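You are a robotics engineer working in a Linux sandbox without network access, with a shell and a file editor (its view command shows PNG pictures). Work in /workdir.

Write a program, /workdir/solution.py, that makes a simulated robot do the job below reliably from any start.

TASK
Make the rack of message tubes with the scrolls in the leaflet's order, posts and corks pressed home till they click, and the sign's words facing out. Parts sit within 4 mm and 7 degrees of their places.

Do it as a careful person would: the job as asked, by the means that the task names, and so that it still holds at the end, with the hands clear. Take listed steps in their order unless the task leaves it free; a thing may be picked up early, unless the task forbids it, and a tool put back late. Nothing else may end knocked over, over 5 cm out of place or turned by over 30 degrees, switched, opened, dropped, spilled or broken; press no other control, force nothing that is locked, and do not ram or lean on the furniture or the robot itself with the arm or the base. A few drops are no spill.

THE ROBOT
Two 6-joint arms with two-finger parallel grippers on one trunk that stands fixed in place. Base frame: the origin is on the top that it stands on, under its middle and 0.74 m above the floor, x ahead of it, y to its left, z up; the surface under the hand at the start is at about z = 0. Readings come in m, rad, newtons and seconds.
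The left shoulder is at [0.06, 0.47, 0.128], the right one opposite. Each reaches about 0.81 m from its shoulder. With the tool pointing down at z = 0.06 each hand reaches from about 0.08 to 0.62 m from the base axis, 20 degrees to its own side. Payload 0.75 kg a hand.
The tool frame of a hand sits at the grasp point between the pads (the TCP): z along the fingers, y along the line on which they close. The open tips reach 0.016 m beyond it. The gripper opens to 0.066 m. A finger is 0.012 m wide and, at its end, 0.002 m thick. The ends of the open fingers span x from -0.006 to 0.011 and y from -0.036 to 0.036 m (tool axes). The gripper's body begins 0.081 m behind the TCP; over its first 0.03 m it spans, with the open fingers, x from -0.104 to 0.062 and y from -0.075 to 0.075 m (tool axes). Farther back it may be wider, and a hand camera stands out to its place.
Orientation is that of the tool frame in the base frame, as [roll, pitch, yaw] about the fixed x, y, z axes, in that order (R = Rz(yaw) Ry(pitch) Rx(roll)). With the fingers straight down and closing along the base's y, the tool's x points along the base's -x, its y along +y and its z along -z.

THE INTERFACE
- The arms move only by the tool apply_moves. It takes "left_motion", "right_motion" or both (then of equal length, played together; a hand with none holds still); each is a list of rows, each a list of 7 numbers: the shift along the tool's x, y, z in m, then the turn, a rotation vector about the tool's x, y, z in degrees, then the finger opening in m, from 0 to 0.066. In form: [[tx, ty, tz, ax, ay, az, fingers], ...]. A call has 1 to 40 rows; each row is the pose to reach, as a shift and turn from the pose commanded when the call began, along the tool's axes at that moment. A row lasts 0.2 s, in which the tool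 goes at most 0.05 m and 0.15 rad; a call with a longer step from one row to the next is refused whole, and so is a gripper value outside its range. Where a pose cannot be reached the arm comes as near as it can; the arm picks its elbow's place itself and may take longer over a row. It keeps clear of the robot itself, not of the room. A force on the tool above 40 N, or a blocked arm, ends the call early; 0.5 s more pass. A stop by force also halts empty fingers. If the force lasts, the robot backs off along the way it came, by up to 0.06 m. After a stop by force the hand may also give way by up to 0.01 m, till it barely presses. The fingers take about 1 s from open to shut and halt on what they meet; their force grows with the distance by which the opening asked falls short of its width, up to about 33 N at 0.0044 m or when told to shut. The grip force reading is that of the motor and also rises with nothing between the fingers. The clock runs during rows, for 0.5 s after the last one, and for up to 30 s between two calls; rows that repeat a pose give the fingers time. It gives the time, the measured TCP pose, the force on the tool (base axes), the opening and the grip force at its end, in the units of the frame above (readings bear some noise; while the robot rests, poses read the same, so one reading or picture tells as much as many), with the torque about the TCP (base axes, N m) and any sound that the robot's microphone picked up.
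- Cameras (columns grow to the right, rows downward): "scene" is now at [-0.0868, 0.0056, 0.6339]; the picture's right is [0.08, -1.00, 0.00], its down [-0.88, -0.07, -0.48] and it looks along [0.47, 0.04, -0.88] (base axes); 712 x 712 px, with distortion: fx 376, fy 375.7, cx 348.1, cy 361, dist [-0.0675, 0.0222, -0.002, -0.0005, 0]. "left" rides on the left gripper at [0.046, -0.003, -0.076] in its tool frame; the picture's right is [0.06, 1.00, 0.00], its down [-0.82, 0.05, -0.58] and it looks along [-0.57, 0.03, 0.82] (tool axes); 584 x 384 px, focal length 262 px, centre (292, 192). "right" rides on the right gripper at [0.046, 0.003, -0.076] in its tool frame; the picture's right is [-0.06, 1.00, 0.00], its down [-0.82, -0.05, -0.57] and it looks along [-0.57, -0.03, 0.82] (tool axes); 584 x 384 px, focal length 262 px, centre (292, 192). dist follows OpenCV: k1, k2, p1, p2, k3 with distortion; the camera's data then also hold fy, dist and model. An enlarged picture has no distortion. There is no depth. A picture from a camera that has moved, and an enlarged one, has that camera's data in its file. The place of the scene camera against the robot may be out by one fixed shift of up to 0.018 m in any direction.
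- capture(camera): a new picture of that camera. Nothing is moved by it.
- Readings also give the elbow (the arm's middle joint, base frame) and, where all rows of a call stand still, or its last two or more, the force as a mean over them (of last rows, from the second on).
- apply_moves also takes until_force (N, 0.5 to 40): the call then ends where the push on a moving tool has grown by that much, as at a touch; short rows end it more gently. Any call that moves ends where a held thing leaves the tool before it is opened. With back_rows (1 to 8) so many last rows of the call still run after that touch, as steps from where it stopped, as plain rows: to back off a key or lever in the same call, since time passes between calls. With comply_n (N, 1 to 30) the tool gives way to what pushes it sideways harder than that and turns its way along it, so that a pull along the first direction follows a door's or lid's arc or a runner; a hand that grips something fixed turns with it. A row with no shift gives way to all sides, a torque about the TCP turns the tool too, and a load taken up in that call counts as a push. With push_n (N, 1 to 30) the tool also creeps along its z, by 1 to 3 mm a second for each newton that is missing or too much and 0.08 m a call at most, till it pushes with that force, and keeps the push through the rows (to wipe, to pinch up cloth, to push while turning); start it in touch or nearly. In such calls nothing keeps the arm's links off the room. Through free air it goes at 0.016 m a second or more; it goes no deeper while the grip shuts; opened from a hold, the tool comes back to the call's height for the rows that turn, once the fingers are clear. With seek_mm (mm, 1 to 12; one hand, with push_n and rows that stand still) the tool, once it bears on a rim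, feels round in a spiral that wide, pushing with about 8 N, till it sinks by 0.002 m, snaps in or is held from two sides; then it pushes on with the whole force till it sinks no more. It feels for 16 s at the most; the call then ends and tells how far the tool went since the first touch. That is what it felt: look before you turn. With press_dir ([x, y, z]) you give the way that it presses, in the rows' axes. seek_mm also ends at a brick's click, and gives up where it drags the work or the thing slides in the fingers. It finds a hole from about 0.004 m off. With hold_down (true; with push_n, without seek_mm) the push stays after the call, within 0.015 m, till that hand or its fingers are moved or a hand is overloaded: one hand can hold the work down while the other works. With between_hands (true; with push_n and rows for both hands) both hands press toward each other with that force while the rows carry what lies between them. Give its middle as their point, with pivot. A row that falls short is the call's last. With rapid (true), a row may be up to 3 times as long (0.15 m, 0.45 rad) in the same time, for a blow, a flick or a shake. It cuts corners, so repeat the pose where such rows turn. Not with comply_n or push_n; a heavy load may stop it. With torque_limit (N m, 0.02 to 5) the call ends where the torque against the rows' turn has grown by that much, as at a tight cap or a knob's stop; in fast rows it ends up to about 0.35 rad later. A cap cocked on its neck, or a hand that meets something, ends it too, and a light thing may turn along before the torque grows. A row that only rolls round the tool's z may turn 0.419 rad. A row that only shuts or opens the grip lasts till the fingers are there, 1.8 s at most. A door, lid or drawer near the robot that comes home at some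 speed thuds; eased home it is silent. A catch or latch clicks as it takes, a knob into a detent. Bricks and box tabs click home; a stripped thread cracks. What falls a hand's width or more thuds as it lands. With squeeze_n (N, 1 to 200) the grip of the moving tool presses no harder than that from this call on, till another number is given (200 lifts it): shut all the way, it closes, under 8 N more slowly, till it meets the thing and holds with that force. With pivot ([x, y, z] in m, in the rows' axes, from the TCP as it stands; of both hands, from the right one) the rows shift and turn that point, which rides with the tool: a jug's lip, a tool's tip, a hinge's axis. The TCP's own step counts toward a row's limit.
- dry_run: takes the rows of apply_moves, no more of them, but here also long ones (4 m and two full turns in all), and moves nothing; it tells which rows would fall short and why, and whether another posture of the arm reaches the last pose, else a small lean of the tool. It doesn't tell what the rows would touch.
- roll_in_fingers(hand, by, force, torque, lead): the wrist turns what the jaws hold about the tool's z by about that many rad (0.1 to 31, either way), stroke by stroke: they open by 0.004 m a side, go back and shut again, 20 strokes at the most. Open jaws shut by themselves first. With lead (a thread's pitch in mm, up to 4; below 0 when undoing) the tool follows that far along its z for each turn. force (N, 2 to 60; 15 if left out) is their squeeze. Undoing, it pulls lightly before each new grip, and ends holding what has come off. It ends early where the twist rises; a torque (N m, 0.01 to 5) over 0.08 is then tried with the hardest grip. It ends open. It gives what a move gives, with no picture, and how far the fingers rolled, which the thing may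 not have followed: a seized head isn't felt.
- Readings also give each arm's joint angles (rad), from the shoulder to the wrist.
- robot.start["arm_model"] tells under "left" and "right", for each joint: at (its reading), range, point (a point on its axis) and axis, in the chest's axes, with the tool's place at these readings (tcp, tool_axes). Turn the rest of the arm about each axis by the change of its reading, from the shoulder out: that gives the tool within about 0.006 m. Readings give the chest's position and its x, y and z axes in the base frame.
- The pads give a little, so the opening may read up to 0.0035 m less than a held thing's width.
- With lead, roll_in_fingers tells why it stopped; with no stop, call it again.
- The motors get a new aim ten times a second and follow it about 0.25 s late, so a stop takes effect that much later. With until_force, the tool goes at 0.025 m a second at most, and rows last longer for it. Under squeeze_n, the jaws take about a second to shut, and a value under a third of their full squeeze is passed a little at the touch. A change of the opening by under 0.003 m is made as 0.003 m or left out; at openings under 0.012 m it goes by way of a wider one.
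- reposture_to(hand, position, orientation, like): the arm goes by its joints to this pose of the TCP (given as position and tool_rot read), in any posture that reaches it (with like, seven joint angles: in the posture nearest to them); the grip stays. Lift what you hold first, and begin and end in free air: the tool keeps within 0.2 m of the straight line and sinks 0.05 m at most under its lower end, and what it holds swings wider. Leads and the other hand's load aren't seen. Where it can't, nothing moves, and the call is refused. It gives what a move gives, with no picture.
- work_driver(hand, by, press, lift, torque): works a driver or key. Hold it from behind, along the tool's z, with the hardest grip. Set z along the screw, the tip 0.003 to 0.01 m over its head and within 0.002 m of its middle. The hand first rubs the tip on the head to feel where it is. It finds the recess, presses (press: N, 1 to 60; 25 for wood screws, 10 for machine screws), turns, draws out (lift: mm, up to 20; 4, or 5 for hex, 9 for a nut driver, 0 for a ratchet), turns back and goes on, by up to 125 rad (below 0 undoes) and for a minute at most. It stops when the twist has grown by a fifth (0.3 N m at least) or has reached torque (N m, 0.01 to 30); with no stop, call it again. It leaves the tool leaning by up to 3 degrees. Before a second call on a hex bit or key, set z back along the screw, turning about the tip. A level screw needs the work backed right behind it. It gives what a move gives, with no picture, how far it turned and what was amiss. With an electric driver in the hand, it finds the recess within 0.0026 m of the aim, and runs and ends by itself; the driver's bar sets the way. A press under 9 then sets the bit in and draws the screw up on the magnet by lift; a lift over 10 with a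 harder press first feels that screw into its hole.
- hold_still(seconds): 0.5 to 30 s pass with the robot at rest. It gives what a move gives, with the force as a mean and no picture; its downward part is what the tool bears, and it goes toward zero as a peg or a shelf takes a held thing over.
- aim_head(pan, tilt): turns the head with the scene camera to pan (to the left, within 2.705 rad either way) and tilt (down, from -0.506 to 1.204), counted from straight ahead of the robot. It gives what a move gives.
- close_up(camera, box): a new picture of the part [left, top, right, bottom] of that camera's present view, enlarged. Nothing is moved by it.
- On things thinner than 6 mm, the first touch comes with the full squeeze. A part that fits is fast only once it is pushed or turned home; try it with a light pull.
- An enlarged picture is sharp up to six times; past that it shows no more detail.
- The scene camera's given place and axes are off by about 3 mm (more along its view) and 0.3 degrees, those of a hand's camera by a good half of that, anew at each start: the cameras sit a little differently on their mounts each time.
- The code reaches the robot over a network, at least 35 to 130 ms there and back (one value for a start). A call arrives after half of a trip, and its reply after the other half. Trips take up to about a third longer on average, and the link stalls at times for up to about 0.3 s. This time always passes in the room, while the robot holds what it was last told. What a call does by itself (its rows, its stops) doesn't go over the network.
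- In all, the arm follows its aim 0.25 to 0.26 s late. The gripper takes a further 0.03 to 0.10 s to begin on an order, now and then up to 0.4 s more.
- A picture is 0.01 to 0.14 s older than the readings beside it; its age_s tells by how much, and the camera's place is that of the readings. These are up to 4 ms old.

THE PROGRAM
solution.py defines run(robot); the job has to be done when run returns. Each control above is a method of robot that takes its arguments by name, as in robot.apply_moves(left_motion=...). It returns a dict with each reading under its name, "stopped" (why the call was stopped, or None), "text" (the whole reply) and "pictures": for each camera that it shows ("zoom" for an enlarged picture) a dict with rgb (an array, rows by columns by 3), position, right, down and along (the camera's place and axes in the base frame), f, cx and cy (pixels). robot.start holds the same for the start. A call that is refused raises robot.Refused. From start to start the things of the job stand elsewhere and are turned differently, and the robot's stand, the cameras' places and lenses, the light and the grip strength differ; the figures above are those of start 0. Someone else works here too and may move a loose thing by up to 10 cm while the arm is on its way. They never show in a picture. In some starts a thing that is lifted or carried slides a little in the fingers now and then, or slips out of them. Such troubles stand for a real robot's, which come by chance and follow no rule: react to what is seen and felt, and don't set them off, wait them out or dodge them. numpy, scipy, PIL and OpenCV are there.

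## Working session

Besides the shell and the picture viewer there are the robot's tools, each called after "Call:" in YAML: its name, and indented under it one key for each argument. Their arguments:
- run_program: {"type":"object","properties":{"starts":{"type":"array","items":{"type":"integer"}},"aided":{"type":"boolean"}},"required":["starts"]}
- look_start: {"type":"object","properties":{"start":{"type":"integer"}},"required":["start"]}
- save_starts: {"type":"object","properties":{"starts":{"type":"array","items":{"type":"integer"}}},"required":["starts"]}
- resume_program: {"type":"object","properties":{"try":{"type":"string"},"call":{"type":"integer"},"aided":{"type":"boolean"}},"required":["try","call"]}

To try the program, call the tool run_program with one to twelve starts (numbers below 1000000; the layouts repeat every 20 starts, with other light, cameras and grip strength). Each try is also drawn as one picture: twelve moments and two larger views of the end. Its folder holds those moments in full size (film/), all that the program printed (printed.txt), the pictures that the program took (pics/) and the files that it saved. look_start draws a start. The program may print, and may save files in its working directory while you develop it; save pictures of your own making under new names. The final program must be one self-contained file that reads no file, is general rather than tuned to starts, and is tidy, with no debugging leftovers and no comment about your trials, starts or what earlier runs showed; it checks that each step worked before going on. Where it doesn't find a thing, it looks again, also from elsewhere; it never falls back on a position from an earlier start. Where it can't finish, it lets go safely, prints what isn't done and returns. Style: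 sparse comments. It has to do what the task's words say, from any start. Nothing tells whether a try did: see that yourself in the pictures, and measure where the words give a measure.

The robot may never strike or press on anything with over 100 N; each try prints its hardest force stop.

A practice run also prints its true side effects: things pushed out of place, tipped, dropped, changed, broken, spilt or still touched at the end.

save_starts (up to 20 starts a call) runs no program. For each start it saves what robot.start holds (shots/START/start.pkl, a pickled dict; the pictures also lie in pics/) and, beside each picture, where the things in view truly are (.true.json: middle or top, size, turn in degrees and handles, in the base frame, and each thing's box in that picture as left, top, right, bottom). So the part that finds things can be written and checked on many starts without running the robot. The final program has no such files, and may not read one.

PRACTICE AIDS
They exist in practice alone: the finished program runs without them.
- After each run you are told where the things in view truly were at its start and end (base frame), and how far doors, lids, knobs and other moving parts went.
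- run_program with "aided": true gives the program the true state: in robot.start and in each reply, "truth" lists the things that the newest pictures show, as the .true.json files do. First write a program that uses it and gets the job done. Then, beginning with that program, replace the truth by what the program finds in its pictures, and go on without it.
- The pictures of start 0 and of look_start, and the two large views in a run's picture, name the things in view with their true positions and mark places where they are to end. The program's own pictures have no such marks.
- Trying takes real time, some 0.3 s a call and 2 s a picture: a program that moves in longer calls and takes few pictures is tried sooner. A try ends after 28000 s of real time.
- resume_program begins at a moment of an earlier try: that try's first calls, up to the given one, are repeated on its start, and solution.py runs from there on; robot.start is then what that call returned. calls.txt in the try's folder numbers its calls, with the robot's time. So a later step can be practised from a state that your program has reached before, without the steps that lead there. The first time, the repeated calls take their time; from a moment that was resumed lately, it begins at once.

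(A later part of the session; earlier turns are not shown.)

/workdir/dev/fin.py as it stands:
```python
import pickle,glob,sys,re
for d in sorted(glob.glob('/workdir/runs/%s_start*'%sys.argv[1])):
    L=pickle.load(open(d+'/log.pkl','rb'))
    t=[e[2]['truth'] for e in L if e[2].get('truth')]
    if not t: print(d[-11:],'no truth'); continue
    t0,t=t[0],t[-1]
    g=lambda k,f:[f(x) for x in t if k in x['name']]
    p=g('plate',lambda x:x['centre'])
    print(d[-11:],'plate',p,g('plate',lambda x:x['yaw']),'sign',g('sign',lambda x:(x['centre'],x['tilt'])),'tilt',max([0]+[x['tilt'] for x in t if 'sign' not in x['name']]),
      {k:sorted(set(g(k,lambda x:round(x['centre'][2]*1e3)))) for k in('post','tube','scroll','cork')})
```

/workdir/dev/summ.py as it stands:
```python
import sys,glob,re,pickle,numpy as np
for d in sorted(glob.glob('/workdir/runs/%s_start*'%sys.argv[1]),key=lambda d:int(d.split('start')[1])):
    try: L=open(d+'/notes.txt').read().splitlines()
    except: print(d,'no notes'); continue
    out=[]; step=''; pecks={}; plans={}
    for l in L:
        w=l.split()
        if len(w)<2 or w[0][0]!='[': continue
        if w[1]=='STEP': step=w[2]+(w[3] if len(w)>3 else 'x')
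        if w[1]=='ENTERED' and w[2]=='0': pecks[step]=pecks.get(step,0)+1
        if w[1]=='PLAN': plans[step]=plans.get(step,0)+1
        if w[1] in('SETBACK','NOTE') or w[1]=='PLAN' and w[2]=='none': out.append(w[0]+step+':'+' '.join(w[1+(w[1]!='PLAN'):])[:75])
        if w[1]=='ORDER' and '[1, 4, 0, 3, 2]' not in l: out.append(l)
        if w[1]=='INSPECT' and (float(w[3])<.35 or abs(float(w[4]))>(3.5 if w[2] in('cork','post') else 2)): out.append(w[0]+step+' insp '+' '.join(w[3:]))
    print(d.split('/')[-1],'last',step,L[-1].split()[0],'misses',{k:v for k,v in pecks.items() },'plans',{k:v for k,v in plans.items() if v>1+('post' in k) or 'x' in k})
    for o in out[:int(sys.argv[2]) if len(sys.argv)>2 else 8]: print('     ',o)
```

Call:
run_program:
  starts: [100,101,102,103,104,105,106,107]
  aided: true

```text
start 100: the program ran to its end; ended at 928 s after 666 calls; force stops 0; side effects: none; picture: runs/054_start100/film.png
truly, at the start (base frame, m): rack top plate middle [0.27, 0.015, 0.021], turned -90.0 degrees; message tube middle [0.475, 0.343, 0.053], turned 100.0 degrees; pink message scroll middle [0.437, -0.292, 0.046], turned -90.0 degrees; message tube middle [0.507, 0.474, 0.012], turned -176.0 degrees; yellow message scroll middle [0.437, -0.151, 0.046], turned -90.0 degrees; message tube middle [0.396, 0.298, 0.053], turned 178.0 degrees; green message scroll middle [0.437, -0.339, 0.046], turned -90.0 degrees; message tube middle [0.509, 0.118, 0.053], turned 161.0 degrees; blue message scroll middle [0.437, -0.198, 0.046], turned -90.0 degrees; message tube middle [0.481, 0.172, 0.053], turned -111.0 degrees; purple message scroll middle [0.437, -0.245, 0.046], turned -90.0 degrees; rack sign middle [0.27, -0.225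, 0.025], turned -90.0 degrees; rack post middle [0.185, 0.107, 0.011], turned -71.0 degrees; rack post middle [0.27, 0.388, 0.019], turned 162.0 degrees; cork stopper middle [0.389, 0.345, 0.021], turned -18.0 degrees; cork stopper middle [0.514, 0.279, 0.021], turned 39.0 degrees
truly, at the end (base frame, m): rack top plate middle [0.389, 0.015, 0.069], turned -90.0 degrees; message tube middle [0.388, 0.055, 0.063], turned 49.0 degrees; pink message scroll middle [0.39, 0.095, 0.057], turned 76.0 degrees; message tube middle [0.389, 0.095, 0.063], turned 4.0 degrees; yellow message scroll middle [0.388, 0.055, 0.057], turned -59.0 degrees; message tube middle [0.389, 0.014, 0.063], turned 156.0 degrees; green message scroll middle [0.39, 0.012, 0.057], turned -47.0 degrees; message tube middle [0.388, -0.025, 0.063], turned 141.0 degrees; blue message scroll middle [0.389, -0.027, 0.057], turned -58.0 degrees; message tube middle [0.389, -0.065, 0.063], turned -141.0 degrees; purple message scroll middle [0.389, -0.066, 0.057], turned -81.0 degrees; rack sign middle [0.355, 0.015, 0.035], turned -90.0 degrees; rack post middle [0.389, 0.125, 0.051], turned -25.0 degrees; rack post middle [0.388, -0.095, 0.051], turned 144.0 degrees; cork stopper middle [0.388, 0.055, 0.107], turned -79.0 degrees; cork stopper middle [0.389, 0.095, 0.107], turned 38.0 degrees

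start 101: the program ran to its end; ended at 868 s after 676 calls; force stops 0; side effects: none; picture: runs/054_start101/film.png
truly, at the start (base frame, m): rack top plate middle [0.27, 0.015, 0.021], turned -90.0 degrees; message tube middle [0.371, 0.306, 0.053], turned -169.0 degrees; pink message scroll middle [0.437, -0.292, 0.046], turned -90.0 degrees; message tube middle [0.489, 0.397, 0.053], turned 82.0 degrees; yellow message scroll middle [0.437, -0.151, 0.046], turned -90.0 degrees; message tube middle [0.351, 0.247, 0.053], turned 26.0 degrees; green message scroll middle [0.437, -0.339, 0.046], turned -90.0 degrees; message tube middle [0.483, 0.153, 0.053], turned 164.0 degrees; blue message scroll middle [0.437, -0.198, 0.046], turned -90.0 degrees; message tube middle [0.5, 0.091, 0.053], turned 12.0 degrees; purple message scroll middle [0.437, -0.245, 0.046], turned -90.0 degrees; rack sign middle [0.27, -0.225, 0.025], turned -90.0 degrees; rack post middle [0.277, 0.167, 0.019], turned 40.0 degrees; rack post middle [0.268, 0.212, 0.019], turned 153.0 degrees; cork stopper middle [0.501, 0.347, 0.021], turned 47.0 degrees; cork stopper middle [0.351, 0.386, 0.021], turned 54.0 degrees
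truly, at the end (base frame, m): rack top plate middle [0.39, 0.015, 0.069], turned -90.0 degrees; message tube middle [0.39, -0.025, 0.063], turned 160.0 degrees; pink message scroll middle [0.39, 0.097, 0.057], turned 60.0 degrees; message tube middle [0.39, 0.055, 0.063], turned 42.0 degrees; yellow message scroll middle [0.389, 0.058, 0.057], turned -60.0 degrees; message tube middle [0.39, 0.016, 0.063], turned 6.0 degrees; green message scroll middle [0.389, 0.017, 0.057], turned -47.0 degrees; message tube middle [0.39, -0.065, 0.063], turned 144.0 degrees; blue message scroll middle [0.39, -0.024, 0.057], turned -43.0 degrees; message tube middle [0.39, 0.096, 0.063], turned 1.0 degrees; purple message scroll middle [0.39, -0.064, 0.057], turned -82.0 degrees; rack sign middle [0.356, 0.015, 0.035], turned -90.0 degrees; rack post middle [0.39, 0.125, 0.051], turned -5.0 degrees; rack post middle [0.389, -0.095, 0.051], turned 135.0 degrees; cork stopper middle [0.39, 0.016, 0.107], turned 8.0 degrees; cork stopper middle [0.39, 0.096, 0.107], turned 13.0 degrees

start 102: the program ran to its end; ended at 978 s after 709 calls; force stops 0; side effects: none; picture: runs/054_start102/film.png
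truly, at the start (base frame, m): rack top plate middle [0.27, 0.015, 0.021], turned -90.0 degrees; message tube middle [0.393, 0.255, 0.053], turned 24.0 degrees; pink message scroll middle [0.437, -0.292, 0.046], turned -90.0 degrees; message tube middle [0.493, 0.249, 0.053], turned 39.0 degrees; yellow message scroll middle [0.437, -0.151, 0.046], turned -90.0 degrees; message tube middle [0.378, 0.465, 0.012], turned -1.0 degrees; green message scroll middle [0.437, -0.339, 0.046], turned -90.0 degrees; message tube middle [0.497, 0.142, 0.053], turned -62.0 degrees; blue message scroll middle [0.437, -0.198, 0.046], turned -90.0 degrees; message tube middle [0.483, -0.015, 0.053], turned -2.0 degrees; purple message scroll middle [0.437, -0.245, 0.046], turned -90.0 degrees; rack sign middle [0.27, -0.225, 0.025], turned -90.0 degrees; rack post middle [0.217, -0.036, 0.019], turned -6.0 degrees; rack post middle [0.192, 0.015, 0.014], turned -150.0 degrees; cork stopper middle [0.51, 0.402, 0.021], turned 40.0 degrees; cork stopper middle [0.386, 0.334, 0.021], turned 17.0 degrees
truly, at the end (base frame, m): rack top plate middle [0.39, 0.015, 0.069], turned -90.0 degrees; message tube middle [0.389, 0.015, 0.063], turned -9.0 degrees; pink message scroll middle [0.387, 0.096, 0.057], turned 61.0 degrees; message tube middle [0.39, -0.025, 0.063], turned 9.0 degrees; yellow message scroll middle [0.388, 0.054, 0.057], turned -61.0 degrees; message tube middle [0.389, 0.096, 0.063], turned -173.0 degrees; green message scroll middle [0.388, 0.016, 0.057], turned -45.0 degrees; message tube middle [0.389, 0.056, 0.063], turned -83.0 degrees; blue message scroll middle [0.387, -0.027, 0.057], turned -103.0 degrees; message tube middle [0.389, -0.065, 0.063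], turned -3.0 degrees; purple message scroll middle [0.388, -0.067, 0.057], turned -99.0 degrees; rack sign middle [0.356, 0.016, 0.035], turned -90.0 degrees; rack post middle [0.389, 0.125, 0.051], turned -96.0 degrees; rack post middle [0.39, -0.095, 0.051], turned 75.0 degrees; cork stopper middle [0.389, 0.096, 0.107], turned 0.0 degrees; cork stopper middle [0.389, 0.056, 0.107], turned -35.0 degrees

start 103: the program ran to its end; ended at 981 s after 735 calls; force stops 0; side effects: none; picture: runs/054_start103/film.png
truly, at the start (base frame, m): rack top plate middle [0.27, 0.015, 0.021], turned -90.0 degrees; message tube middle [0.491, 0.413, 0.053], turned 81.0 degrees; pink message scroll middle [0.437, -0.292, 0.046], turned -90.0 degrees; message tube middle [0.584, 0.303, 0.012], turned 84.0 degrees; yellow message scroll middle [0.437, -0.151, 0.046], turned -90.0 degrees; message tube middle [0.325, 0.308, 0.053], turned -26.0 degrees; green message scroll middle [0.437, -0.339, 0.046], turned -90.0 degrees; message tube middle [0.49, 0.114, 0.053], turned -2.0 degrees; blue message scroll middle [0.437, -0.198, 0.046], turned -90.0 degrees; message tube middle [0.447, 0.119, 0.053], turned -109.0 degrees; purple message scroll middle [0.437, -0.245, 0.046], turned -90.0 degrees; rack sign middle [0.27, -0.225, 0.025], turned -90.0 degrees; rack post middle [0.214, 0.102, 0.019], turned -5.0 degrees; rack post middle [0.237, 0.319, 0.019], turned -140.0 degrees; cork stopper middle [0.346, 0.376, 0.021], turned -38.0 degrees; cork stopper middle [0.392, 0.29, 0.021], turned 95.0 degrees
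truly, at the end (base frame, m): rack top plate middle [0.389, 0.015, 0.069], turned -90.0 degrees; message tube middle [0.388, 0.014, 0.063], turned 30.0 degrees; pink message scroll middle [0.388, 0.095, 0.057], turned 60.0 degrees; message tube middle [0.389, 0.055, 0.063], turned -42.0 degrees; yellow message scroll middle [0.389, 0.055, 0.057], turned -59.0 degrees; message tube middle [0.387, -0.066, 0.063], turned -57.0 degrees; green message scroll middle [0.389, 0.014, 0.057], turned -55.0 degrees; message tube middle [0.388, 0.094, 0.063], turned -13.0 degrees; blue message scroll middle [0.39, -0.025, 0.057], turned -48.0 degrees; message tube middle [0.388, -0.026, 0.063], turned -131.0 degrees; purple message scroll middle [0.388, -0.067, 0.057], turned -80.0 degrees; rack sign middle [0.355, 0.015, 0.035], turned -90.0 degrees; rack post middle [0.389, 0.125, 0.051], turned -92.0 degrees; rack post middle [0.388, -0.095, 0.051], turned 62.0 degrees; cork stopper middle [0.388, 0.094, 0.107], turned -68.0 degrees; cork stopper middle [0.388, 0.014, 0.107], turned 36.0 degrees
setback: no tube is to be seen

start 104: the program ran to its end; ended at 1005 s after 712 calls; force stops 0; side effects: none; picture: runs/054_start104/film.png
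truly, at the start (base frame, m): rack top plate middle [0.27, 0.015, 0.021], turned -90.0 degrees; message tube middle [0.504, 0.314, 0.053], turned 117.0 degrees; pink message scroll middle [0.437, -0.292, 0.046], turned -90.0 degrees; message tube middle [0.507, 0.378, 0.053], turned 131.0 degrees; yellow message scroll middle [0.437, -0.151, 0.046], turned -90.0 degrees; message tube middle [0.371, 0.402, 0.053], turned 47.0 degrees; green message scroll middle [0.437, -0.339, 0.046], turned -90.0 degrees; message tube middle [0.364, 0.181, 0.053], turned 140.0 degrees; blue message scroll middle [0.437, -0.198, 0.046], turned -90.0 degrees; message tube middle [0.452, -0.049, 0.053], turned -169.0 degrees; purple message scroll middle [0.437, -0.245, 0.046], turned -90.0 degrees; rack sign middle [0.27, -0.225, 0.025], turned -90.0 degrees; rack post middle [0.17, 0.212, 0.009], turned 139.0 degrees; rack post middle [0.183, 0.287, 0.009], turned 159.0 degrees; cork stopper middle [0.479, 0.271, 0.021], turned 178.0 degrees; cork stopper middle [0.434, 0.43, 0.013], turned -179.0 degrees
truly, at the end (base frame, m): rack top plate middle [0.389, 0.016, 0.069], turned -90.0 degrees; message tube middle [0.389, 0.096, 0.063], turned 76.0 degrees; pink message scroll middle [0.39, 0.097, 0.057], turned -53.0 degrees; message tube middle [0.388, 0.056, 0.063], turned 91.0 degrees; yellow message scroll middle [0.388, 0.056, 0.057], turned -60.0 degrees; message tube middle [0.388, -0.024, 0.063], turned -4.0 degrees; green message scroll middle [0.388, 0.016, 0.057], turned -49.0 degrees; message tube middle [0.389, 0.015, 0.063], turned 120.0 degrees; blue message scroll middle [0.389, -0.023, 0.057], turned -43.0 degrees; message tube middle [0.388, -0.064, 0.063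], turned -166.0 degrees; purple message scroll middle [0.388, -0.063, 0.057], turned -81.0 degrees; rack sign middle [0.355, 0.016, 0.035], turned -90.0 degrees; rack post middle [0.388, -0.095, 0.051], turned -65.0 degrees; rack post middle [0.389, 0.125, 0.051], turned -124.0 degrees; cork stopper middle [0.388, 0.056, 0.107], turned 118.0 degrees; cork stopper middle [0.388, -0.064, 0.107], turned 17.0 degrees

start 105: the program ran to its end; ended at 969 s after 687 calls; force stops 0; side effects: none; picture: runs/054_start105/film.png
truly, at the start (base frame, m): rack top plate middle [0.27, 0.015, 0.021], turned -90.0 degrees; message tube middle [0.383, 0.396, 0.053], turned 10.0 degrees; pink message scroll middle [0.437, -0.292, 0.046], turned -90.0 degrees; message tube middle [0.33, 0.369, 0.053], turned 66.0 degrees; yellow message scroll middle [0.437, -0.151, 0.046], turned -90.0 degrees; message tube middle [0.575, 0.407, 0.012], turned 90.0 degrees; green message scroll middle [0.437, -0.339, 0.046], turned -90.0 degrees; message tube middle [0.51, 0.091, 0.053], turned -80.0 degrees; blue message scroll middle [0.437, -0.198, 0.046], turned -90.0 degrees; message tube middle [0.503, 0.008, 0.053], turned 88.0 degrees; purple message scroll middle [0.437, -0.245, 0.046], turned -90.0 degrees; rack sign middle [0.27, -0.225, 0.025], turned -90.0 degrees; rack post middle [0.187, 0.238, 0.011], turned 122.0 degrees; rack post middle [0.224, 0.317, 0.019], turned 138.0 degrees; cork stopper middle [0.353, 0.259, 0.021], turned 105.0 degrees; cork stopper middle [0.394, 0.329, 0.021], turned 35.0 degrees
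truly, at the end (base frame, m): rack top plate middle [0.388, 0.015, 0.069], turned -90.0 degrees; message tube middle [0.387, 0.016, 0.063], turned -31.0 degrees; pink message scroll middle [0.389, 0.096, 0.057], turned -51.0 degrees; message tube middle [0.388, -0.025, 0.063], turned 26.0 degrees; yellow message scroll middle [0.389, 0.055, 0.057], turned -60.0 degrees; message tube middle [0.388, 0.094, 0.063], turned 30.0 degrees; green message scroll middle [0.389, 0.014, 0.057], turned -50.0 degrees; message tube middle [0.387, -0.065, 0.063], turned -99.0 degrees; blue message scroll middle [0.389, -0.026, 0.057], turned -47.0 degrees; message tube middle [0.386, 0.055, 0.063], turned 89.0 degrees; purple message scroll middle [0.388, -0.066, 0.057], turned -80.0 degrees; rack sign middle [0.353, 0.016, 0.035], turned -90.0 degrees; rack post middle [0.387, -0.095, 0.051], turned 31.0 degrees; rack post middle [0.388, 0.125, 0.051], turned 64.0 degrees; cork stopper middle [0.388, 0.094, 0.107], turned 74.0 degrees; cork stopper middle [0.387, 0.055, 0.107], turned -15.0 degrees

start 106: the program ran to its end; ended at 1002 s after 711 calls; force stops 0; side effects: none; picture: runs/054_start106/film.png
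truly, at the start (base frame, m): rack top plate middle [0.27, 0.015, 0.021], turned -90.0 degrees; message tube middle [0.336, 0.277, 0.053], turned -102.0 degrees; pink message scroll middle [0.437, -0.292, 0.046], turned -90.0 degrees; message tube middle [0.412, 0.465, 0.012], turned -5.0 degrees; yellow message scroll middle [0.437, -0.151, 0.046], turned -90.0 degrees; message tube middle [0.519, 0.317, 0.053], turned -158.0 degrees; green message scroll middle [0.437, -0.339, 0.046], turned -90.0 degrees; message tube middle [0.493, 0.193, 0.053], turned -62.0 degrees; blue message scroll middle [0.437, -0.198, 0.046], turned -90.0 degrees; message tube middle [0.458, -0.016, 0.053], turned 51.0 degrees; purple message scroll middle [0.437, -0.245, 0.046], turned -90.0 degrees; rack sign middle [0.27, -0.225, 0.025], turned -90.0 degrees; rack post middle [0.184, -0.057, 0.009], turned -178.0 degrees; rack post middle [0.179, 0.008, 0.009], turned 44.0 degrees; cork stopper middle [0.508, 0.264, 0.021], turned -102.0 degrees; cork stopper middle [0.337, 0.432, 0.013], turned -180.0 degrees
truly, at the end (base frame, m): rack top plate middle [0.389, 0.015, 0.069], turned -90.0 degrees; message tube middle [0.388, 0.015, 0.063], turned -132.0 degrees; pink message scroll middle [0.389, 0.094, 0.057], turned -52.0 degrees; message tube middle [0.389, 0.094, 0.063], turned 148.0 degrees; yellow message scroll middle [0.391, 0.055, 0.057], turned -60.0 degrees; message tube middle [0.388, -0.025, 0.063], turned 161.0 degrees; green message scroll middle [0.39, 0.016, 0.057], turned -45.0 degrees; message tube middle [0.388, 0.055, 0.063], turned -82.0 degrees; blue message scroll middle [0.389, -0.027, 0.057], turned -44.0 degrees; message tube middle [0.389, -0.065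, 0.063], turned 50.0 degrees; purple message scroll middle [0.389, -0.068, 0.057], turned -71.0 degrees; rack sign middle [0.354, 0.016, 0.035], turned -90.0 degrees; rack post middle [0.388, -0.095, 0.051], turned 171.0 degrees; rack post middle [0.388, 0.125, 0.051], turned 36.0 degrees; cork stopper middle [0.389, 0.094, 0.107], turned -163.0 degrees; cork stopper middle [0.389, -0.065, 0.107], turned -6.0 degrees
setback: the cork is not where it was

start 107: the program ran to its end; ended at 946 s after 681 calls; force stops 0; side effects: none; picture: runs/054_start107/film.png
truly, at the start (base frame, m): rack top plate middle [0.27, 0.015, 0.021], turned -90.0 degrees; message tube middle [0.339, 0.27, 0.053], turned -133.0 degrees; pink message scroll middle [0.437, -0.292, 0.046], turned -90.0 degrees; message tube middle [0.52, 0.361, 0.053], turned -80.0 degrees; yellow message scroll middle [0.437, -0.151, 0.046], turned -90.0 degrees; message tube middle [0.316, 0.362, 0.053], turned -112.0 degrees; green message scroll middle [0.437, -0.339, 0.046], turned -90.0 degrees; message tube middle [0.437, 0.225, 0.056], turned -90.0 degrees; blue message scroll middle [0.437, -0.198, 0.046], turned -90.0 degrees; message tube middle [0.502, -0.125, 0.053], turned -70.0 degrees; purple message scroll middle [0.437, -0.245, 0.046], turned -90.0 degrees; rack sign middle [0.27, -0.225, 0.025], turned -90.0 degrees; rack post middle [0.25, 0.367, 0.019], turned -153.0 degrees; rack post middle [0.2, 0.294, 0.017], turned 146.0 degrees; cork stopper middle [0.476, 0.279, 0.021], turned 155.0 degrees; cork stopper middle [0.567, 0.274, 0.011], turned 63.0 degrees
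truly, at the end (base frame, m): rack top plate middle [0.389, 0.015, 0.069], turned -90.0 degrees; message tube middle [0.389, 0.015, 0.063], turned -154.0 degrees; pink message scroll middle [0.389, 0.097, 0.057], turned 60.0 degrees; message tube middle [0.389, -0.025, 0.063], turned -132.0 degrees; yellow message scroll middle [0.39, 0.057, 0.057], turned -59.0 degrees; message tube middle [0.389, 0.096, 0.063], turned -142.0 degrees; green message scroll middle [0.391, 0.015, 0.057], turned -46.0 degrees; message tube middle [0.388, 0.056, 0.063], turned -119.0 degrees; blue message scroll middle [0.39, -0.025, 0.057], turned -45.0 degrees; message tube middle [0.389, -0.065, 0.063], turned -61.0 degrees; purple message scroll middle [0.389, -0.066, 0.057], turned -70.0 degrees; rack sign middle [0.354, 0.015, 0.035], turned -90.0 degrees; rack post middle [0.389, -0.095, 0.051], turned 128.0 degrees; rack post middle [0.388, 0.125, 0.051], turned -94.0 degrees; cork stopper middle [0.388, 0.056, 0.107], turned 94.0 degrees; cork stopper middle [0.389, -0.065, 0.107], turned 127.0 degrees
```

```bash
cd /workdir; python3 dev/summ.py 054; python3 dev/fin.py 054
```

```text
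054_start100 last 20sign [663] misses {'2post': 2, '20sign': 1} plans {'9tube': 2}
054_start101 last 20sign [673] misses {} plans {'1post': 3, '3x': 1}
054_start102 last 20sign [709] misses {} plans {'2post': 3, '19cork': 3}
      [703]20sign insp 1 19.4
054_start103 last 20sign [735] misses {} plans {'2post': 3, '8tube': 2}
      [299]9tube:no tube is to be seen
      [729]20sign insp 1 21
054_start104 last 20sign [712] misses {'2post': 1, '20sign': 2} plans {'2post': 3, '19cork': 2}
      [706]20sign insp 1 4.62
054_start105 last 20sign [684] misses {'1post': 1, '20sign': 1} plans {'9tube': 2}
054_start106 last 20sign [708] misses {} plans {'15cork': 2, '19cork': 2}
      [408]15cork:the cork is not where it was
054_start107 last 20sign [678] misses {} plans {'2post': 3, '19cork': 2}
      [676]20sign insp 1 2.48
54_start100 plate [[0.389, 0.015, 0.069]] [-90.0] sign [([0.355, 0.015, 0.035], 0)] tilt 0 {'post': [51], 'tube': [63], 'scroll': [57], 'cork': [107]}
54_start101 plate [[0.39, 0.015, 0.069]] [-90.0] sign [([0.356, 0.015, 0.035], 0)] tilt 0 {'post': [51], 'tube': [63], 'scroll': [57], 'cork': [107]}
54_start102 plate [[0.39, 0.015, 0.069]] [-90.0] sign [([0.356, 0.016, 0.035], 0)] tilt 0 {'post': [51], 'tube': [63], 'scroll': [57], 'cork': [107]}
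54_start103 plate [[0.389, 0.015, 0.069]] [-90.0] sign [([0.355, 0.015, 0.035], 0)] tilt 0 {'post': [51], 'tube': [63], 'scroll': [57], 'cork': [107]}
54_start104 plate [[0.389, 0.016, 0.069]] [-90.0] sign [([0.355, 0.016, 0.035], 0)] tilt 0 {'post': [51], 'tube': [63], 'scroll': [57], 'cork': [107]}
54_start105 plate [[0.388, 0.015, 0.069]] [-90.0] sign [([0.353, 0.016, 0.035], 0)] tilt 0 {'post': [51], 'tube': [63], 'scroll': [57], 'cork': [107]}
54_start106 plate [[0.389, 0.015, 0.069]] [-90.0] sign [([0.354, 0.016, 0.035], 0)] tilt 0 {'post': [51], 'tube': [63], 'scroll': [57], 'cork': [107]}
54_start107 plate [[0.389, 0.015, 0.069]] [-90.0] sign [([0.354, 0.015, 0.035], 0)] tilt 0 {'post': [51], 'tube': [63], 'scroll': [57], 'cork': [107]}
```

Call:
run_program:
  starts: [108,109,110,111,112,113,114,115]
  aided: true

```text
start 108: the program ran to its end; ended at 1127 s after 796 calls; force stops 0; side effects: none; picture: runs/055_start108/film.png
truly, at the start (base frame, m): rack top plate middle [0.27, 0.015, 0.021], turned -90.0 degrees; message tube middle [0.364, 0.299, 0.053], turned -152.0 degrees; pink message scroll middle [0.437, -0.292, 0.046], turned -90.0 degrees; message tube middle [0.492, 0.341, 0.053], turned -101.0 degrees; yellow message scroll middle [0.437, -0.151, 0.046], turned -90.0 degrees; message tube middle [0.382, 0.466, 0.012], turned -6.0 degrees; green message scroll middle [0.437, -0.339, 0.046], turned -90.0 degrees; message tube middle [0.487, 0.138, 0.053], turned 112.0 degrees; blue message scroll middle [0.437, -0.198, 0.046], turned -90.0 degrees; message tube middle [0.492, -0.129, 0.053], turned 9.0 degrees; purple message scroll middle [0.437, -0.245, 0.046], turned -90.0 degrees; rack sign middle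 [0.27, -0.225, 0.025], turned -90.0 degrees; rack post middle [0.311, 0.176, 0.019], turned 49.0 degrees; rack post middle [0.282, 0.368, 0.019], turned -82.0 degrees; cork stopper middle [0.503, 0.395, 0.021], turned 39.0 degrees; cork stopper middle [0.504, 0.246, 0.021], turned 19.0 degrees
truly, at the end (base frame, m): rack top plate middle [0.389, 0.015, 0.069], turned -90.0 degrees; message tube middle [0.389, 0.015, 0.063], turned 178.0 degrees; pink message scroll middle [0.388, 0.096, 0.057], turned -43.0 degrees; message tube middle [0.389, -0.024, 0.063], turned -141.0 degrees; yellow message scroll middle [0.392, 0.055, 0.057], turned -56.0 degrees; message tube middle [0.389, 0.095, 0.063], turned -68.0 degrees; green message scroll middle [0.389, 0.015, 0.057], turned -46.0 degrees; message tube middle [0.389, 0.054, 0.063], turned 99.0 degrees; blue message scroll middle [0.387, -0.024, 0.057], turned -46.0 degrees; message tube middle [0.389, -0.065, 0.063], turned 19.0 degrees; purple message scroll middle [0.388, -0.064, 0.057], turned -80.0 degrees; rack sign middle [0.355, 0.014, 0.035], turned -90.0 degrees; rack post middle [0.388, 0.125, 0.051], turned -103.0 degrees; rack post middle [0.389, -0.095, 0.051], turned 122.0 degrees; cork stopper middle [0.389, 0.095, 0.107], turned 20.0 degrees; cork stopper middle [0.389, 0.054, 0.107], turned -22.0 degrees

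start 109: the program ran to its end; ended at 881 s after 556 calls; force stops 0; side effects: none; picture: runs/055_start109/film.png
truly, at the start (base frame, m): rack top plate middle [0.27, 0.015, 0.021], turned -90.0 degrees; message tube middle [0.577, 0.259, 0.012], turned -95.0 degrees; pink message scroll middle [0.437, -0.292, 0.046], turned -90.0 degrees; message tube middle [0.32, 0.429, 0.043], turned -52.0 degrees; yellow message scroll middle [0.437, -0.151, 0.046], turned -90.0 degrees; message tube middle [0.583, 0.329, 0.012], turned 90.0 degrees; green message scroll middle [0.437, -0.339, 0.046], turned -90.0 degrees; message tube middle [0.508, 0.199, 0.053], turned 150.0 degrees; blue message scroll middle [0.437, -0.198, 0.046], turned -90.0 degrees; message tube middle [0.398, 0.204, 0.053], turned 42.0 degrees; purple message scroll middle [0.437, -0.245, 0.046], turned -90.0 degrees; rack sign middle [0.27, -0.225, 0.025], turned -90.0 degrees; rack post middle [0.167, 0.254, 0.009], turned 170.0 degrees; rack post middle [0.257, 0.316, 0.019], turned 58.0 degrees; cork stopper middle [0.363, 0.317, 0.021], turned 38.0 degrees; cork stopper middle [0.325, 0.271, 0.021], turned 105.0 degrees
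truly, at the end (base frame, m): rack top plate middle [0.388, 0.019, 0.069], turned -89.0 degrees; message tube middle [0.577, 0.259, 0.012], turned -95.0 degrees; pink message scroll middle [0.437, -0.292, 0.046], turned -90.0 degrees; message tube middle [0.388, 0.019, 0.063], turned -102.0 degrees; yellow message scroll middle [0.437, -0.151, 0.046], turned -90.0 degrees; message tube middle [0.232, 0.015, 0.022], turned -87.0 degrees; green message scroll middle [0.437, -0.339, 0.046], turned -90.0 degrees; message tube middle [0.387, -0.022, 0.063], turned 120.0 degrees; blue message scroll middle [0.437, -0.198, 0.046], turned -90.0 degrees; message tube middle [0.387, -0.061, 0.063], turned 22.0 degrees; purple message scroll middle [0.437, -0.245, 0.046], turned -90.0 degrees; rack sign middle [0.27, -0.225, 0.025], turned -90.0 degrees; rack post middle [0.387, 0.128, 0.051], turned -101.0 degrees; rack post middle [0.388, -0.092, 0.051], turned 139.0 degrees; cork stopper middle [0.363, 0.317, 0.021], turned 38.0 degrees; cork stopper middle [0.325, 0.271, 0.021], turned 105.0 degrees
setback: the post is not where it was
setback: the tube is not where it was
setback: the tube is held the wrong way round
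setback: the tube is held the wrong way round
setback: the tube is held the wrong way round
setback: the tube is held the wrong way round
setback: the tube is held the wrong way round
not done: too many setbacks; still to mount: 2 x tube, 5 x scroll, 5 x cork, 1 x sign

start 110: the program ran to its end; ended at 932 s after 673 calls; force stops 0; side effects: none; picture: runs/055_start110/film.png
truly, at the start (base frame, m): rack top plate middle [0.27, 0.015, 0.021], turned -90.0 degrees; message tube middle [0.376, 0.286, 0.053], turned -69.0 degrees; pink message scroll middle [0.437, -0.292, 0.046], turned -90.0 degrees; message tube middle [0.362, 0.401, 0.053], turned 125.0 degrees; yellow message scroll middle [0.437, -0.151, 0.046], turned -90.0 degrees; message tube middle [0.501, 0.343, 0.053], turned 25.0 degrees; green message scroll middle [0.437, -0.339, 0.046], turned -90.0 degrees; message tube middle [0.473, 0.048, 0.053], turned 146.0 degrees; blue message scroll middle [0.437, -0.198, 0.046], turned -90.0 degrees; message tube middle [0.502, 0.216, 0.053], turned -172.0 degrees; purple message scroll middle [0.437, -0.245, 0.046], turned -90.0 degrees; rack sign middle [0.27, -0.225, 0.025], turned -90.0 degrees; rack post middle [0.213, 0.087, 0.019], turned -114.0 degrees; rack post middle [0.248, 0.194, 0.019], turned 115.0 degrees; cork stopper middle [0.487, 0.268, 0.021], turned -96.0 degrees; cork stopper middle [0.501, 0.407, 0.021], turned 124.0 degrees
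truly, at the end (base frame, m): rack top plate middle [0.389, 0.016, 0.069], turned -90.0 degrees; message tube middle [0.388, 0.015, 0.063], turned -101.0 degrees; pink message scroll middle [0.389, 0.093, 0.057], turned 60.0 degrees; message tube middle [0.387, 0.094, 0.063], turned 74.0 degrees; yellow message scroll middle [0.389, 0.054, 0.057], turned -59.0 degrees; message tube middle [0.387, 0.055, 0.063], turned -5.0 degrees; green message scroll middle [0.39, 0.015, 0.057], turned -47.0 degrees; message tube middle [0.388, -0.066, 0.063], turned 135.0 degrees; blue message scroll middle [0.39, -0.028, 0.057], turned -45.0 degrees; message tube middle [0.388, -0.025, 0.063], turned 158.0 degrees; purple message scroll middle [0.389, -0.066, 0.057], turned -70.0 degrees; rack sign middle [0.354, 0.015, 0.035], turned -90.0 degrees; rack post middle [0.388, -0.095, 0.051], turned 134.0 degrees; rack post middle [0.387, 0.125, 0.051], turned -32.0 degrees; cork stopper middle [0.387, 0.055, 0.107], turned -156.0 degrees; cork stopper middle [0.387, 0.094, 0.107], turned 104.0 degrees

start 111: the program ran to its end; ended at 936 s after 699 calls; force stops 0; side effects: none; picture: runs/055_start111/film.png
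truly, at the start (base frame, m): rack top plate middle [0.27, -0.035, 0.021], turned -90.0 degrees; message tube middle [0.523, 0.303, 0.053], turned -154.0 degrees; pink message scroll middle [0.437, -0.342, 0.046], turned -90.0 degrees; message tube middle [0.369, 0.281, 0.053], turned 28.0 degrees; yellow message scroll middle [0.437, -0.201, 0.046], turned -90.0 degrees; message tube middle [0.517, 0.244, 0.053], turned -106.0 degrees; green message scroll middle [0.437, -0.389, 0.046], turned -90.0 degrees; message tube middle [0.493, -0.043, 0.053], turned -8.0 degrees; blue message scroll middle [0.437, -0.248, 0.046], turned -90.0 degrees; message tube middle [0.333, 0.154, 0.053], turned -38.0 degrees; purple message scroll middle [0.437, -0.295, 0.046], turned -90.0 degrees; rack sign middle [0.27, -0.275, 0.025], turned -90.0 degrees; rack post middle [0.216, -0.149, 0.019], turned 97.0 degrees; rack post middle [0.279, 0.13, 0.019], turned 19.0 degrees; cork stopper middle [0.454, 0.379, 0.011], turned -13.0 degrees; cork stopper middle [0.384, 0.218, 0.021], turned 81.0 degrees
truly, at the end (base frame, m): rack top plate middle [0.389, -0.035, 0.069], turned -90.0 degrees; message tube middle [0.389, 0.045, 0.063], turned 164.0 degrees; pink message scroll middle [0.391, 0.046, 0.057], turned -47.0 degrees; message tube middle [0.388, 0.005, 0.063], turned -3.0 degrees; yellow message scroll middle [0.389, 0.005, 0.057], turned -69.0 degrees; message tube middle [0.388, -0.075, 0.063], turned -146.0 degrees; green message scroll middle [0.39, -0.036, 0.057], turned -51.0 degrees; message tube middle [0.389, -0.115, 0.063], turned -8.0 degrees; blue message scroll middle [0.387, -0.074, 0.057], turned -99.0 degrees; message tube middle [0.389, -0.035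, 0.063], turned -59.0 degrees; purple message scroll middle [0.389, -0.115, 0.057], turned -84.0 degrees; rack sign middle [0.355, -0.035, 0.035], turned -90.0 degrees; rack post middle [0.388, 0.075, 0.051], turned -89.0 degrees; rack post middle [0.389, -0.145, 0.051], turned 136.0 degrees; cork stopper middle [0.389, -0.115, 0.107], turned 1.0 degrees; cork stopper middle [0.389, 0.045, 0.107], turned 83.0 degrees

start 112: the program ran to its end; ended at 864 s after 652 calls; force stops 0; side effects: none; picture: runs/055_start112/film.png
truly, at the start (base frame, m): rack top plate middle [0.27, 0.015, 0.021], turned -90.0 degrees; message tube middle [0.438, 0.274, 0.056], turned 101.0 degrees; pink message scroll middle [0.437, -0.292, 0.046], turned -90.0 degrees; message tube middle [0.523, 0.33, 0.053], turned 145.0 degrees; yellow message scroll middle [0.437, -0.151, 0.046], turned -90.0 degrees; message tube middle [0.339, 0.376, 0.053], turned -168.0 degrees; green message scroll middle [0.437, -0.339, 0.046], turned -90.0 degrees; message tube middle [0.495, 0.228, 0.053], turned -147.0 degrees; blue message scroll middle [0.437, -0.198, 0.046], turned -90.0 degrees; message tube middle [0.459, 0.123, 0.053], turned -70.0 degrees; purple message scroll middle [0.437, -0.245, 0.046], turned -90.0 degrees; rack sign middle [0.27, -0.225, 0.025], turned -90.0 degrees; rack post middle [0.29, 0.402, 0.019], turned 24.0 degrees; rack post middle [0.289, 0.361, 0.019], turned 34.0 degrees; cork stopper middle [0.486, 0.399, 0.021], turned 122.0 degrees; cork stopper middle [0.4, 0.43, 0.011], turned -146.0 degrees
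truly, at the end (base frame, m): rack top plate middle [0.39, 0.016, 0.069], turned -90.0 degrees; message tube middle [0.389, 0.016, 0.063], turned 70.0 degrees; pink message scroll middle [0.389, 0.095, 0.057], turned 60.0 degrees; message tube middle [0.389, 0.096, 0.063], turned 105.0 degrees; yellow message scroll middle [0.388, 0.055, 0.057], turned -59.0 degrees; message tube middle [0.389, 0.056, 0.063], turned 154.0 degrees; green message scroll middle [0.39, 0.016, 0.057], turned -47.0 degrees; message tube middle [0.39, -0.024, 0.063], turned -166.0 degrees; blue message scroll middle [0.39, -0.025, 0.057], turned -47.0 degrees; message tube middle [0.39, -0.064, 0.063], turned -90.0 degrees; purple message scroll middle [0.389, -0.065, 0.057], turned -69.0 degrees; rack sign middle [0.356, 0.015, 0.035], turned -90.0 degrees; rack post middle [0.389, 0.125, 0.051], turned -84.0 degrees; rack post middle [0.39, -0.095, 0.051], turned 124.0 degrees; cork stopper middle [0.389, 0.096, 0.107], turned 81.0 degrees; cork stopper middle [0.389, 0.016, 0.107], turned -159.0 degrees

start 113: the program ran to its end; ended at 947 s after 696 calls; force stops 0; side effects: none; picture: runs/055_start113/film.png
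truly, at the start (base frame, m): rack top plate middle [0.27, -0.035, 0.021], turned -90.0 degrees; message tube middle [0.512, 0.26, 0.053], turned -117.0 degrees; pink message scroll middle [0.437, -0.342, 0.046], turned -90.0 degrees; message tube middle [0.387, 0.346, 0.053], turned 104.0 degrees; yellow message scroll middle [0.437, -0.201, 0.046], turned -90.0 degrees; message tube middle [0.334, 0.316, 0.053], turned 161.0 degrees; green message scroll middle [0.437, -0.389, 0.046], turned -90.0 degrees; message tube middle [0.498, 0.09, 0.053], turned 21.0 degrees; blue message scroll middle [0.437, -0.248, 0.046], turned -90.0 degrees; message tube middle [0.395, 0.147, 0.053], turned -18.0 degrees; purple message scroll middle [0.437, -0.295, 0.046], turned -90.0 degrees; rack sign middle [0.27, -0.275, 0.025], turned -90.0 degrees; rack post middle [0.31, 0.176, 0.019], turned 72.0 degrees; rack post middle [0.168, -0.063, 0.009], turned 44.0 degrees; cork stopper middle [0.479, 0.36, 0.021], turned 80.0 degrees; cork stopper middle [0.508, 0.211, 0.021], turned 152.0 degrees
truly, at the end (base frame, m): rack top plate middle [0.389, -0.034, 0.069], turned -90.0 degrees; message tube middle [0.388, -0.074, 0.063], turned -167.0 degrees; pink message scroll middle [0.387, 0.046, 0.057], turned -37.0 degrees; message tube middle [0.388, 0.046, 0.063], turned 74.0 degrees; yellow message scroll middle [0.387, 0.005, 0.057], turned -74.0 degrees; message tube middle [0.387, 0.006, 0.063], turned 131.0 degrees; green message scroll middle [0.388, -0.036, 0.057], turned -47.0 degrees; message tube middle [0.389, -0.114, 0.063], turned 11.0 degrees; blue message scroll middle [0.386, -0.075, 0.057], turned -90.0 degrees; message tube middle [0.388, -0.035,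 0.063], turned -38.0 degrees; purple message scroll middle [0.388, -0.115, 0.057], turned -81.0 degrees; rack sign middle [0.355, -0.034, 0.035], turned -90.0 degrees; rack post middle [0.388, 0.075, 0.051], turned -116.0 degrees; rack post middle [0.389, -0.145, 0.051], turned -145.0 degrees; cork stopper middle [0.389, -0.114, 0.107], turned 9.0 degrees; cork stopper middle [0.388, 0.046, 0.107], turned 110.0 degrees

start 114: the program ran to its end; ended at 1026 s after 758 calls; force stops 0; side effects: none; picture: runs/055_start114/film.png
truly, at the start (base frame, m): rack top plate middle [0.27, -0.035, 0.021], turned -90.0 degrees; message tube middle [0.363, 0.263, 0.053], turned 83.0 degrees; pink message scroll middle [0.437, -0.342, 0.046], turned -90.0 degrees; message tube middle [0.336, 0.201, 0.053], turned -121.0 degrees; yellow message scroll middle [0.437, -0.201, 0.046], turned -90.0 degrees; message tube middle [0.497, 0.24, 0.053], turned 37.0 degrees; green message scroll middle [0.437, -0.389, 0.046], turned -90.0 degrees; message tube middle [0.505, 0.147, 0.053], turned 39.0 degrees; blue message scroll middle [0.437, -0.248, 0.046], turned -90.0 degrees; message tube middle [0.501, -0.078, 0.053], turned 175.0 degrees; purple message scroll middle [0.437, -0.295, 0.046], turned -90.0 degrees; rack sign middle [0.27, -0.275, 0.025], turned -90.0 degrees; rack post middle [0.24, 0.133, 0.019], turned 116.0 degrees; rack post middle [0.178, 0.061, 0.009], turned 167.0 degrees; cork stopper middle [0.503, 0.358, 0.021], turned -151.0 degrees; cork stopper middle [0.39, 0.348, 0.021], turned -84.0 degrees
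truly, at the end (base frame, m): rack top plate middle [0.39, -0.034, 0.069], turned -90.0 degrees; message tube middle [0.39, 0.005, 0.063], turned 62.0 degrees; pink message scroll middle [0.39, 0.045, 0.057], turned -37.0 degrees; message tube middle [0.389, -0.035, 0.063], turned -141.0 degrees; yellow message scroll middle [0.392, 0.004, 0.057], turned -46.0 degrees; message tube middle [0.39, 0.046, 0.063], turned 18.0 degrees; green message scroll middle [0.39, -0.036, 0.057], turned -74.0 degrees; message tube middle [0.389, -0.075, 0.063], turned 7.0 degrees; blue message scroll middle [0.39, -0.075, 0.057], turned -57.0 degrees; message tube middle [0.389, -0.114, 0.063], turned -174.0 degrees; purple message scroll middle [0.388, -0.114, 0.057], turned -82.0 degrees; rack sign middle [0.355, -0.033, 0.035], turned -90.0 degrees; rack post middle [0.39, 0.076, 0.051], turned 7.0 degrees; rack post middle [0.389, -0.144, 0.051], turned 5.0 degrees; cork stopper middle [0.39, 0.046, 0.107], turned 179.0 degrees; cork stopper middle [0.39, 0.005, 0.107], turned -124.0 degrees
setback: the cork is not where it was

start 115: the program ran to its end; ended at 907 s after 688 calls; force stops 0; side effects: none; picture: runs/055_start115/film.png
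truly, at the start (base frame, m): rack top plate middle [0.27, -0.035, 0.021], turned -90.0 degrees; message tube middle [0.491, 0.279, 0.053], turned 70.0 degrees; pink message scroll middle [0.437, -0.342, 0.046], turned -90.0 degrees; message tube middle [0.333, 0.416, 0.012], turned 0.0 degrees; yellow message scroll middle [0.437, -0.201, 0.046], turned -90.0 degrees; message tube middle [0.505, 0.419, 0.012], turned 178.0 degrees; green message scroll middle [0.437, -0.389, 0.046], turned -90.0 degrees; message tube middle [0.506, 0.08, 0.053], turned 3.0 degrees; blue message scroll middle [0.437, -0.248, 0.046], turned -90.0 degrees; message tube middle [0.346, 0.153, 0.053], turned 57.0 degrees; purple message scroll middle [0.437, -0.295, 0.046], turned -90.0 degrees; rack sign middle [0.27, -0.275, 0.025], turned -90.0 degrees; rack post middle [0.185, 0.257, 0.013], turned -137.0 degrees; rack post middle [0.206, 0.191, 0.019], turned 131.0 degrees; cork stopper middle [0.318, 0.27, 0.021], turned 149.0 degrees; cork stopper middle [0.51, 0.202, 0.021], turned 34.0 degrees
truly, at the end (base frame, m): rack top plate middle [0.389, -0.035, 0.069], turned -90.0 degrees; message tube middle [0.387, -0.075, 0.063], turned 17.0 degrees; pink message scroll middle [0.389, 0.046, 0.057], turned -44.0 degrees; message tube middle [0.389, 0.004, 0.063], turned -176.0 degrees; yellow message scroll middle [0.39, 0.006, 0.057], turned -56.0 degrees; message tube middle [0.389, 0.045, 0.063], turned 6.0 degrees; green message scroll middle [0.389, -0.034, 0.057], turned -49.0 degrees; message tube middle [0.389, -0.115, 0.063], turned -21.0 degrees; blue message scroll middle [0.388, -0.075, 0.057], turned -89.0 degrees; message tube middle [0.389, -0.035, 0.063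], turned 47.0 degrees; purple message scroll middle [0.388, -0.115, 0.057], turned -92.0 degrees; rack sign middle [0.355, -0.035, 0.035], turned -90.0 degrees; rack post middle [0.388, -0.145, 0.051], turned 34.0 degrees; rack post middle [0.389, 0.075, 0.051], turned -76.0 degrees; cork stopper middle [0.389, 0.045, 0.107], turned 140.0 degrees; cork stopper middle [0.389, 0.004, 0.107], turned 3.0 degrees
```

```bash
cd /workdir; python3 dev/summ.py 055; python3 dev/fin.py 055
```

```text
055_start108 last 20sign [793] misses {'16cork': 4, '20sign': 4} plans {'2post': 3, '9tube': 2}
055_start109 last 8tube [554] misses {'8tube': 3} plans {'1post': 3, '3x': 1, '8tube': 11}
      [45]1post:the post is not where it was
      [170]3x:PLAN none tube
      [274]8tube:the tube is not where it was
      [317]8tube:the tube is held the wrong way round
      [322]8tube:the tube is held the wrong way round
      [365]8tube:the tube is held the wrong way round
      [370]8tube:the tube is held the wrong way round
      [413]8tube:the tube is held the wrong way round
055_start110 last 20sign [670] misses {} plans {'2post': 3}
      [372]12scroll insp 0 2.95
      [399]13scroll insp 0 0.205
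055_start111 last 20sign [696] misses {} plans {'2post': 3, '19cork': 2}
055_start112 last 20sign [649] misses {} plans {'2post': 3, '3x': 1}
055_start113 last 20sign [696] misses {'20sign': 4} plans {'19cork': 2}
      [690]20sign insp 1 14.7
055_start114 last 20sign [755] misses {'20sign': 4} plans {'19cork': 4}
      [562]19cork:the cork is not where it was
055_start115 last 20sign [685] misses {'2post': 1} plans {'2post': 3, '19cork': 2}
55_start108 plate [[0.389, 0.015, 0.069]] [-90.0] sign [([0.355, 0.014, 0.035], 0)] tilt 0 {'post': [51], 'tube': [63], 'scroll': [57], 'cork': [107]}
55_start109 plate [[0.388, 0.019, 0.069]] [-89.0] sign [([0.27, -0.225, 0.025], 0)] tilt 116 {'post': [51], 'tube': [12, 61, 63], 'scroll': [46], 'cork': [21]}
55_start110 plate [[0.389, 0.016, 0.069]] [-90.0] sign [([0.354, 0.015, 0.035], 0)] tilt 0 {'post': [51], 'tube': [63], 'scroll': [57], 'cork': [107]}
55_start111 plate [[0.389, -0.035, 0.069]] [-90.0] sign [([0.355, -0.035, 0.035], 0)] tilt 0 {'post': [51], 'tube': [63], 'scroll': [57], 'cork': [107]}
55_start112 plate [[0.39, 0.016, 0.069]] [-90.0] sign [([0.356, 0.015, 0.035], 0)] tilt 0 {'post': [51], 'tube': [63], 'scroll': [57], 'cork': [107]}
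55_start113 plate [[0.389, -0.034, 0.069]] [-90.0] sign [([0.355, -0.034, 0.035], 0)] tilt 0 {'post': [51], 'tube': [63], 'scroll': [57], 'cork': [107]}
55_start114 plate [[0.39, -0.034, 0.069]] [-90.0] sign [([0.355, -0.033, 0.035], 0)] tilt 0 {'post': [51], 'tube': [63], 'scroll': [57], 'cork': [107]}
55_start115 plate [[0.389, -0.035, 0.069]] [-90.0] sign [([0.355, -0.035, 0.035], 0)] tilt 0 {'post': [51], 'tube': [63], 'scroll': [57], 'cork': [107]}
```

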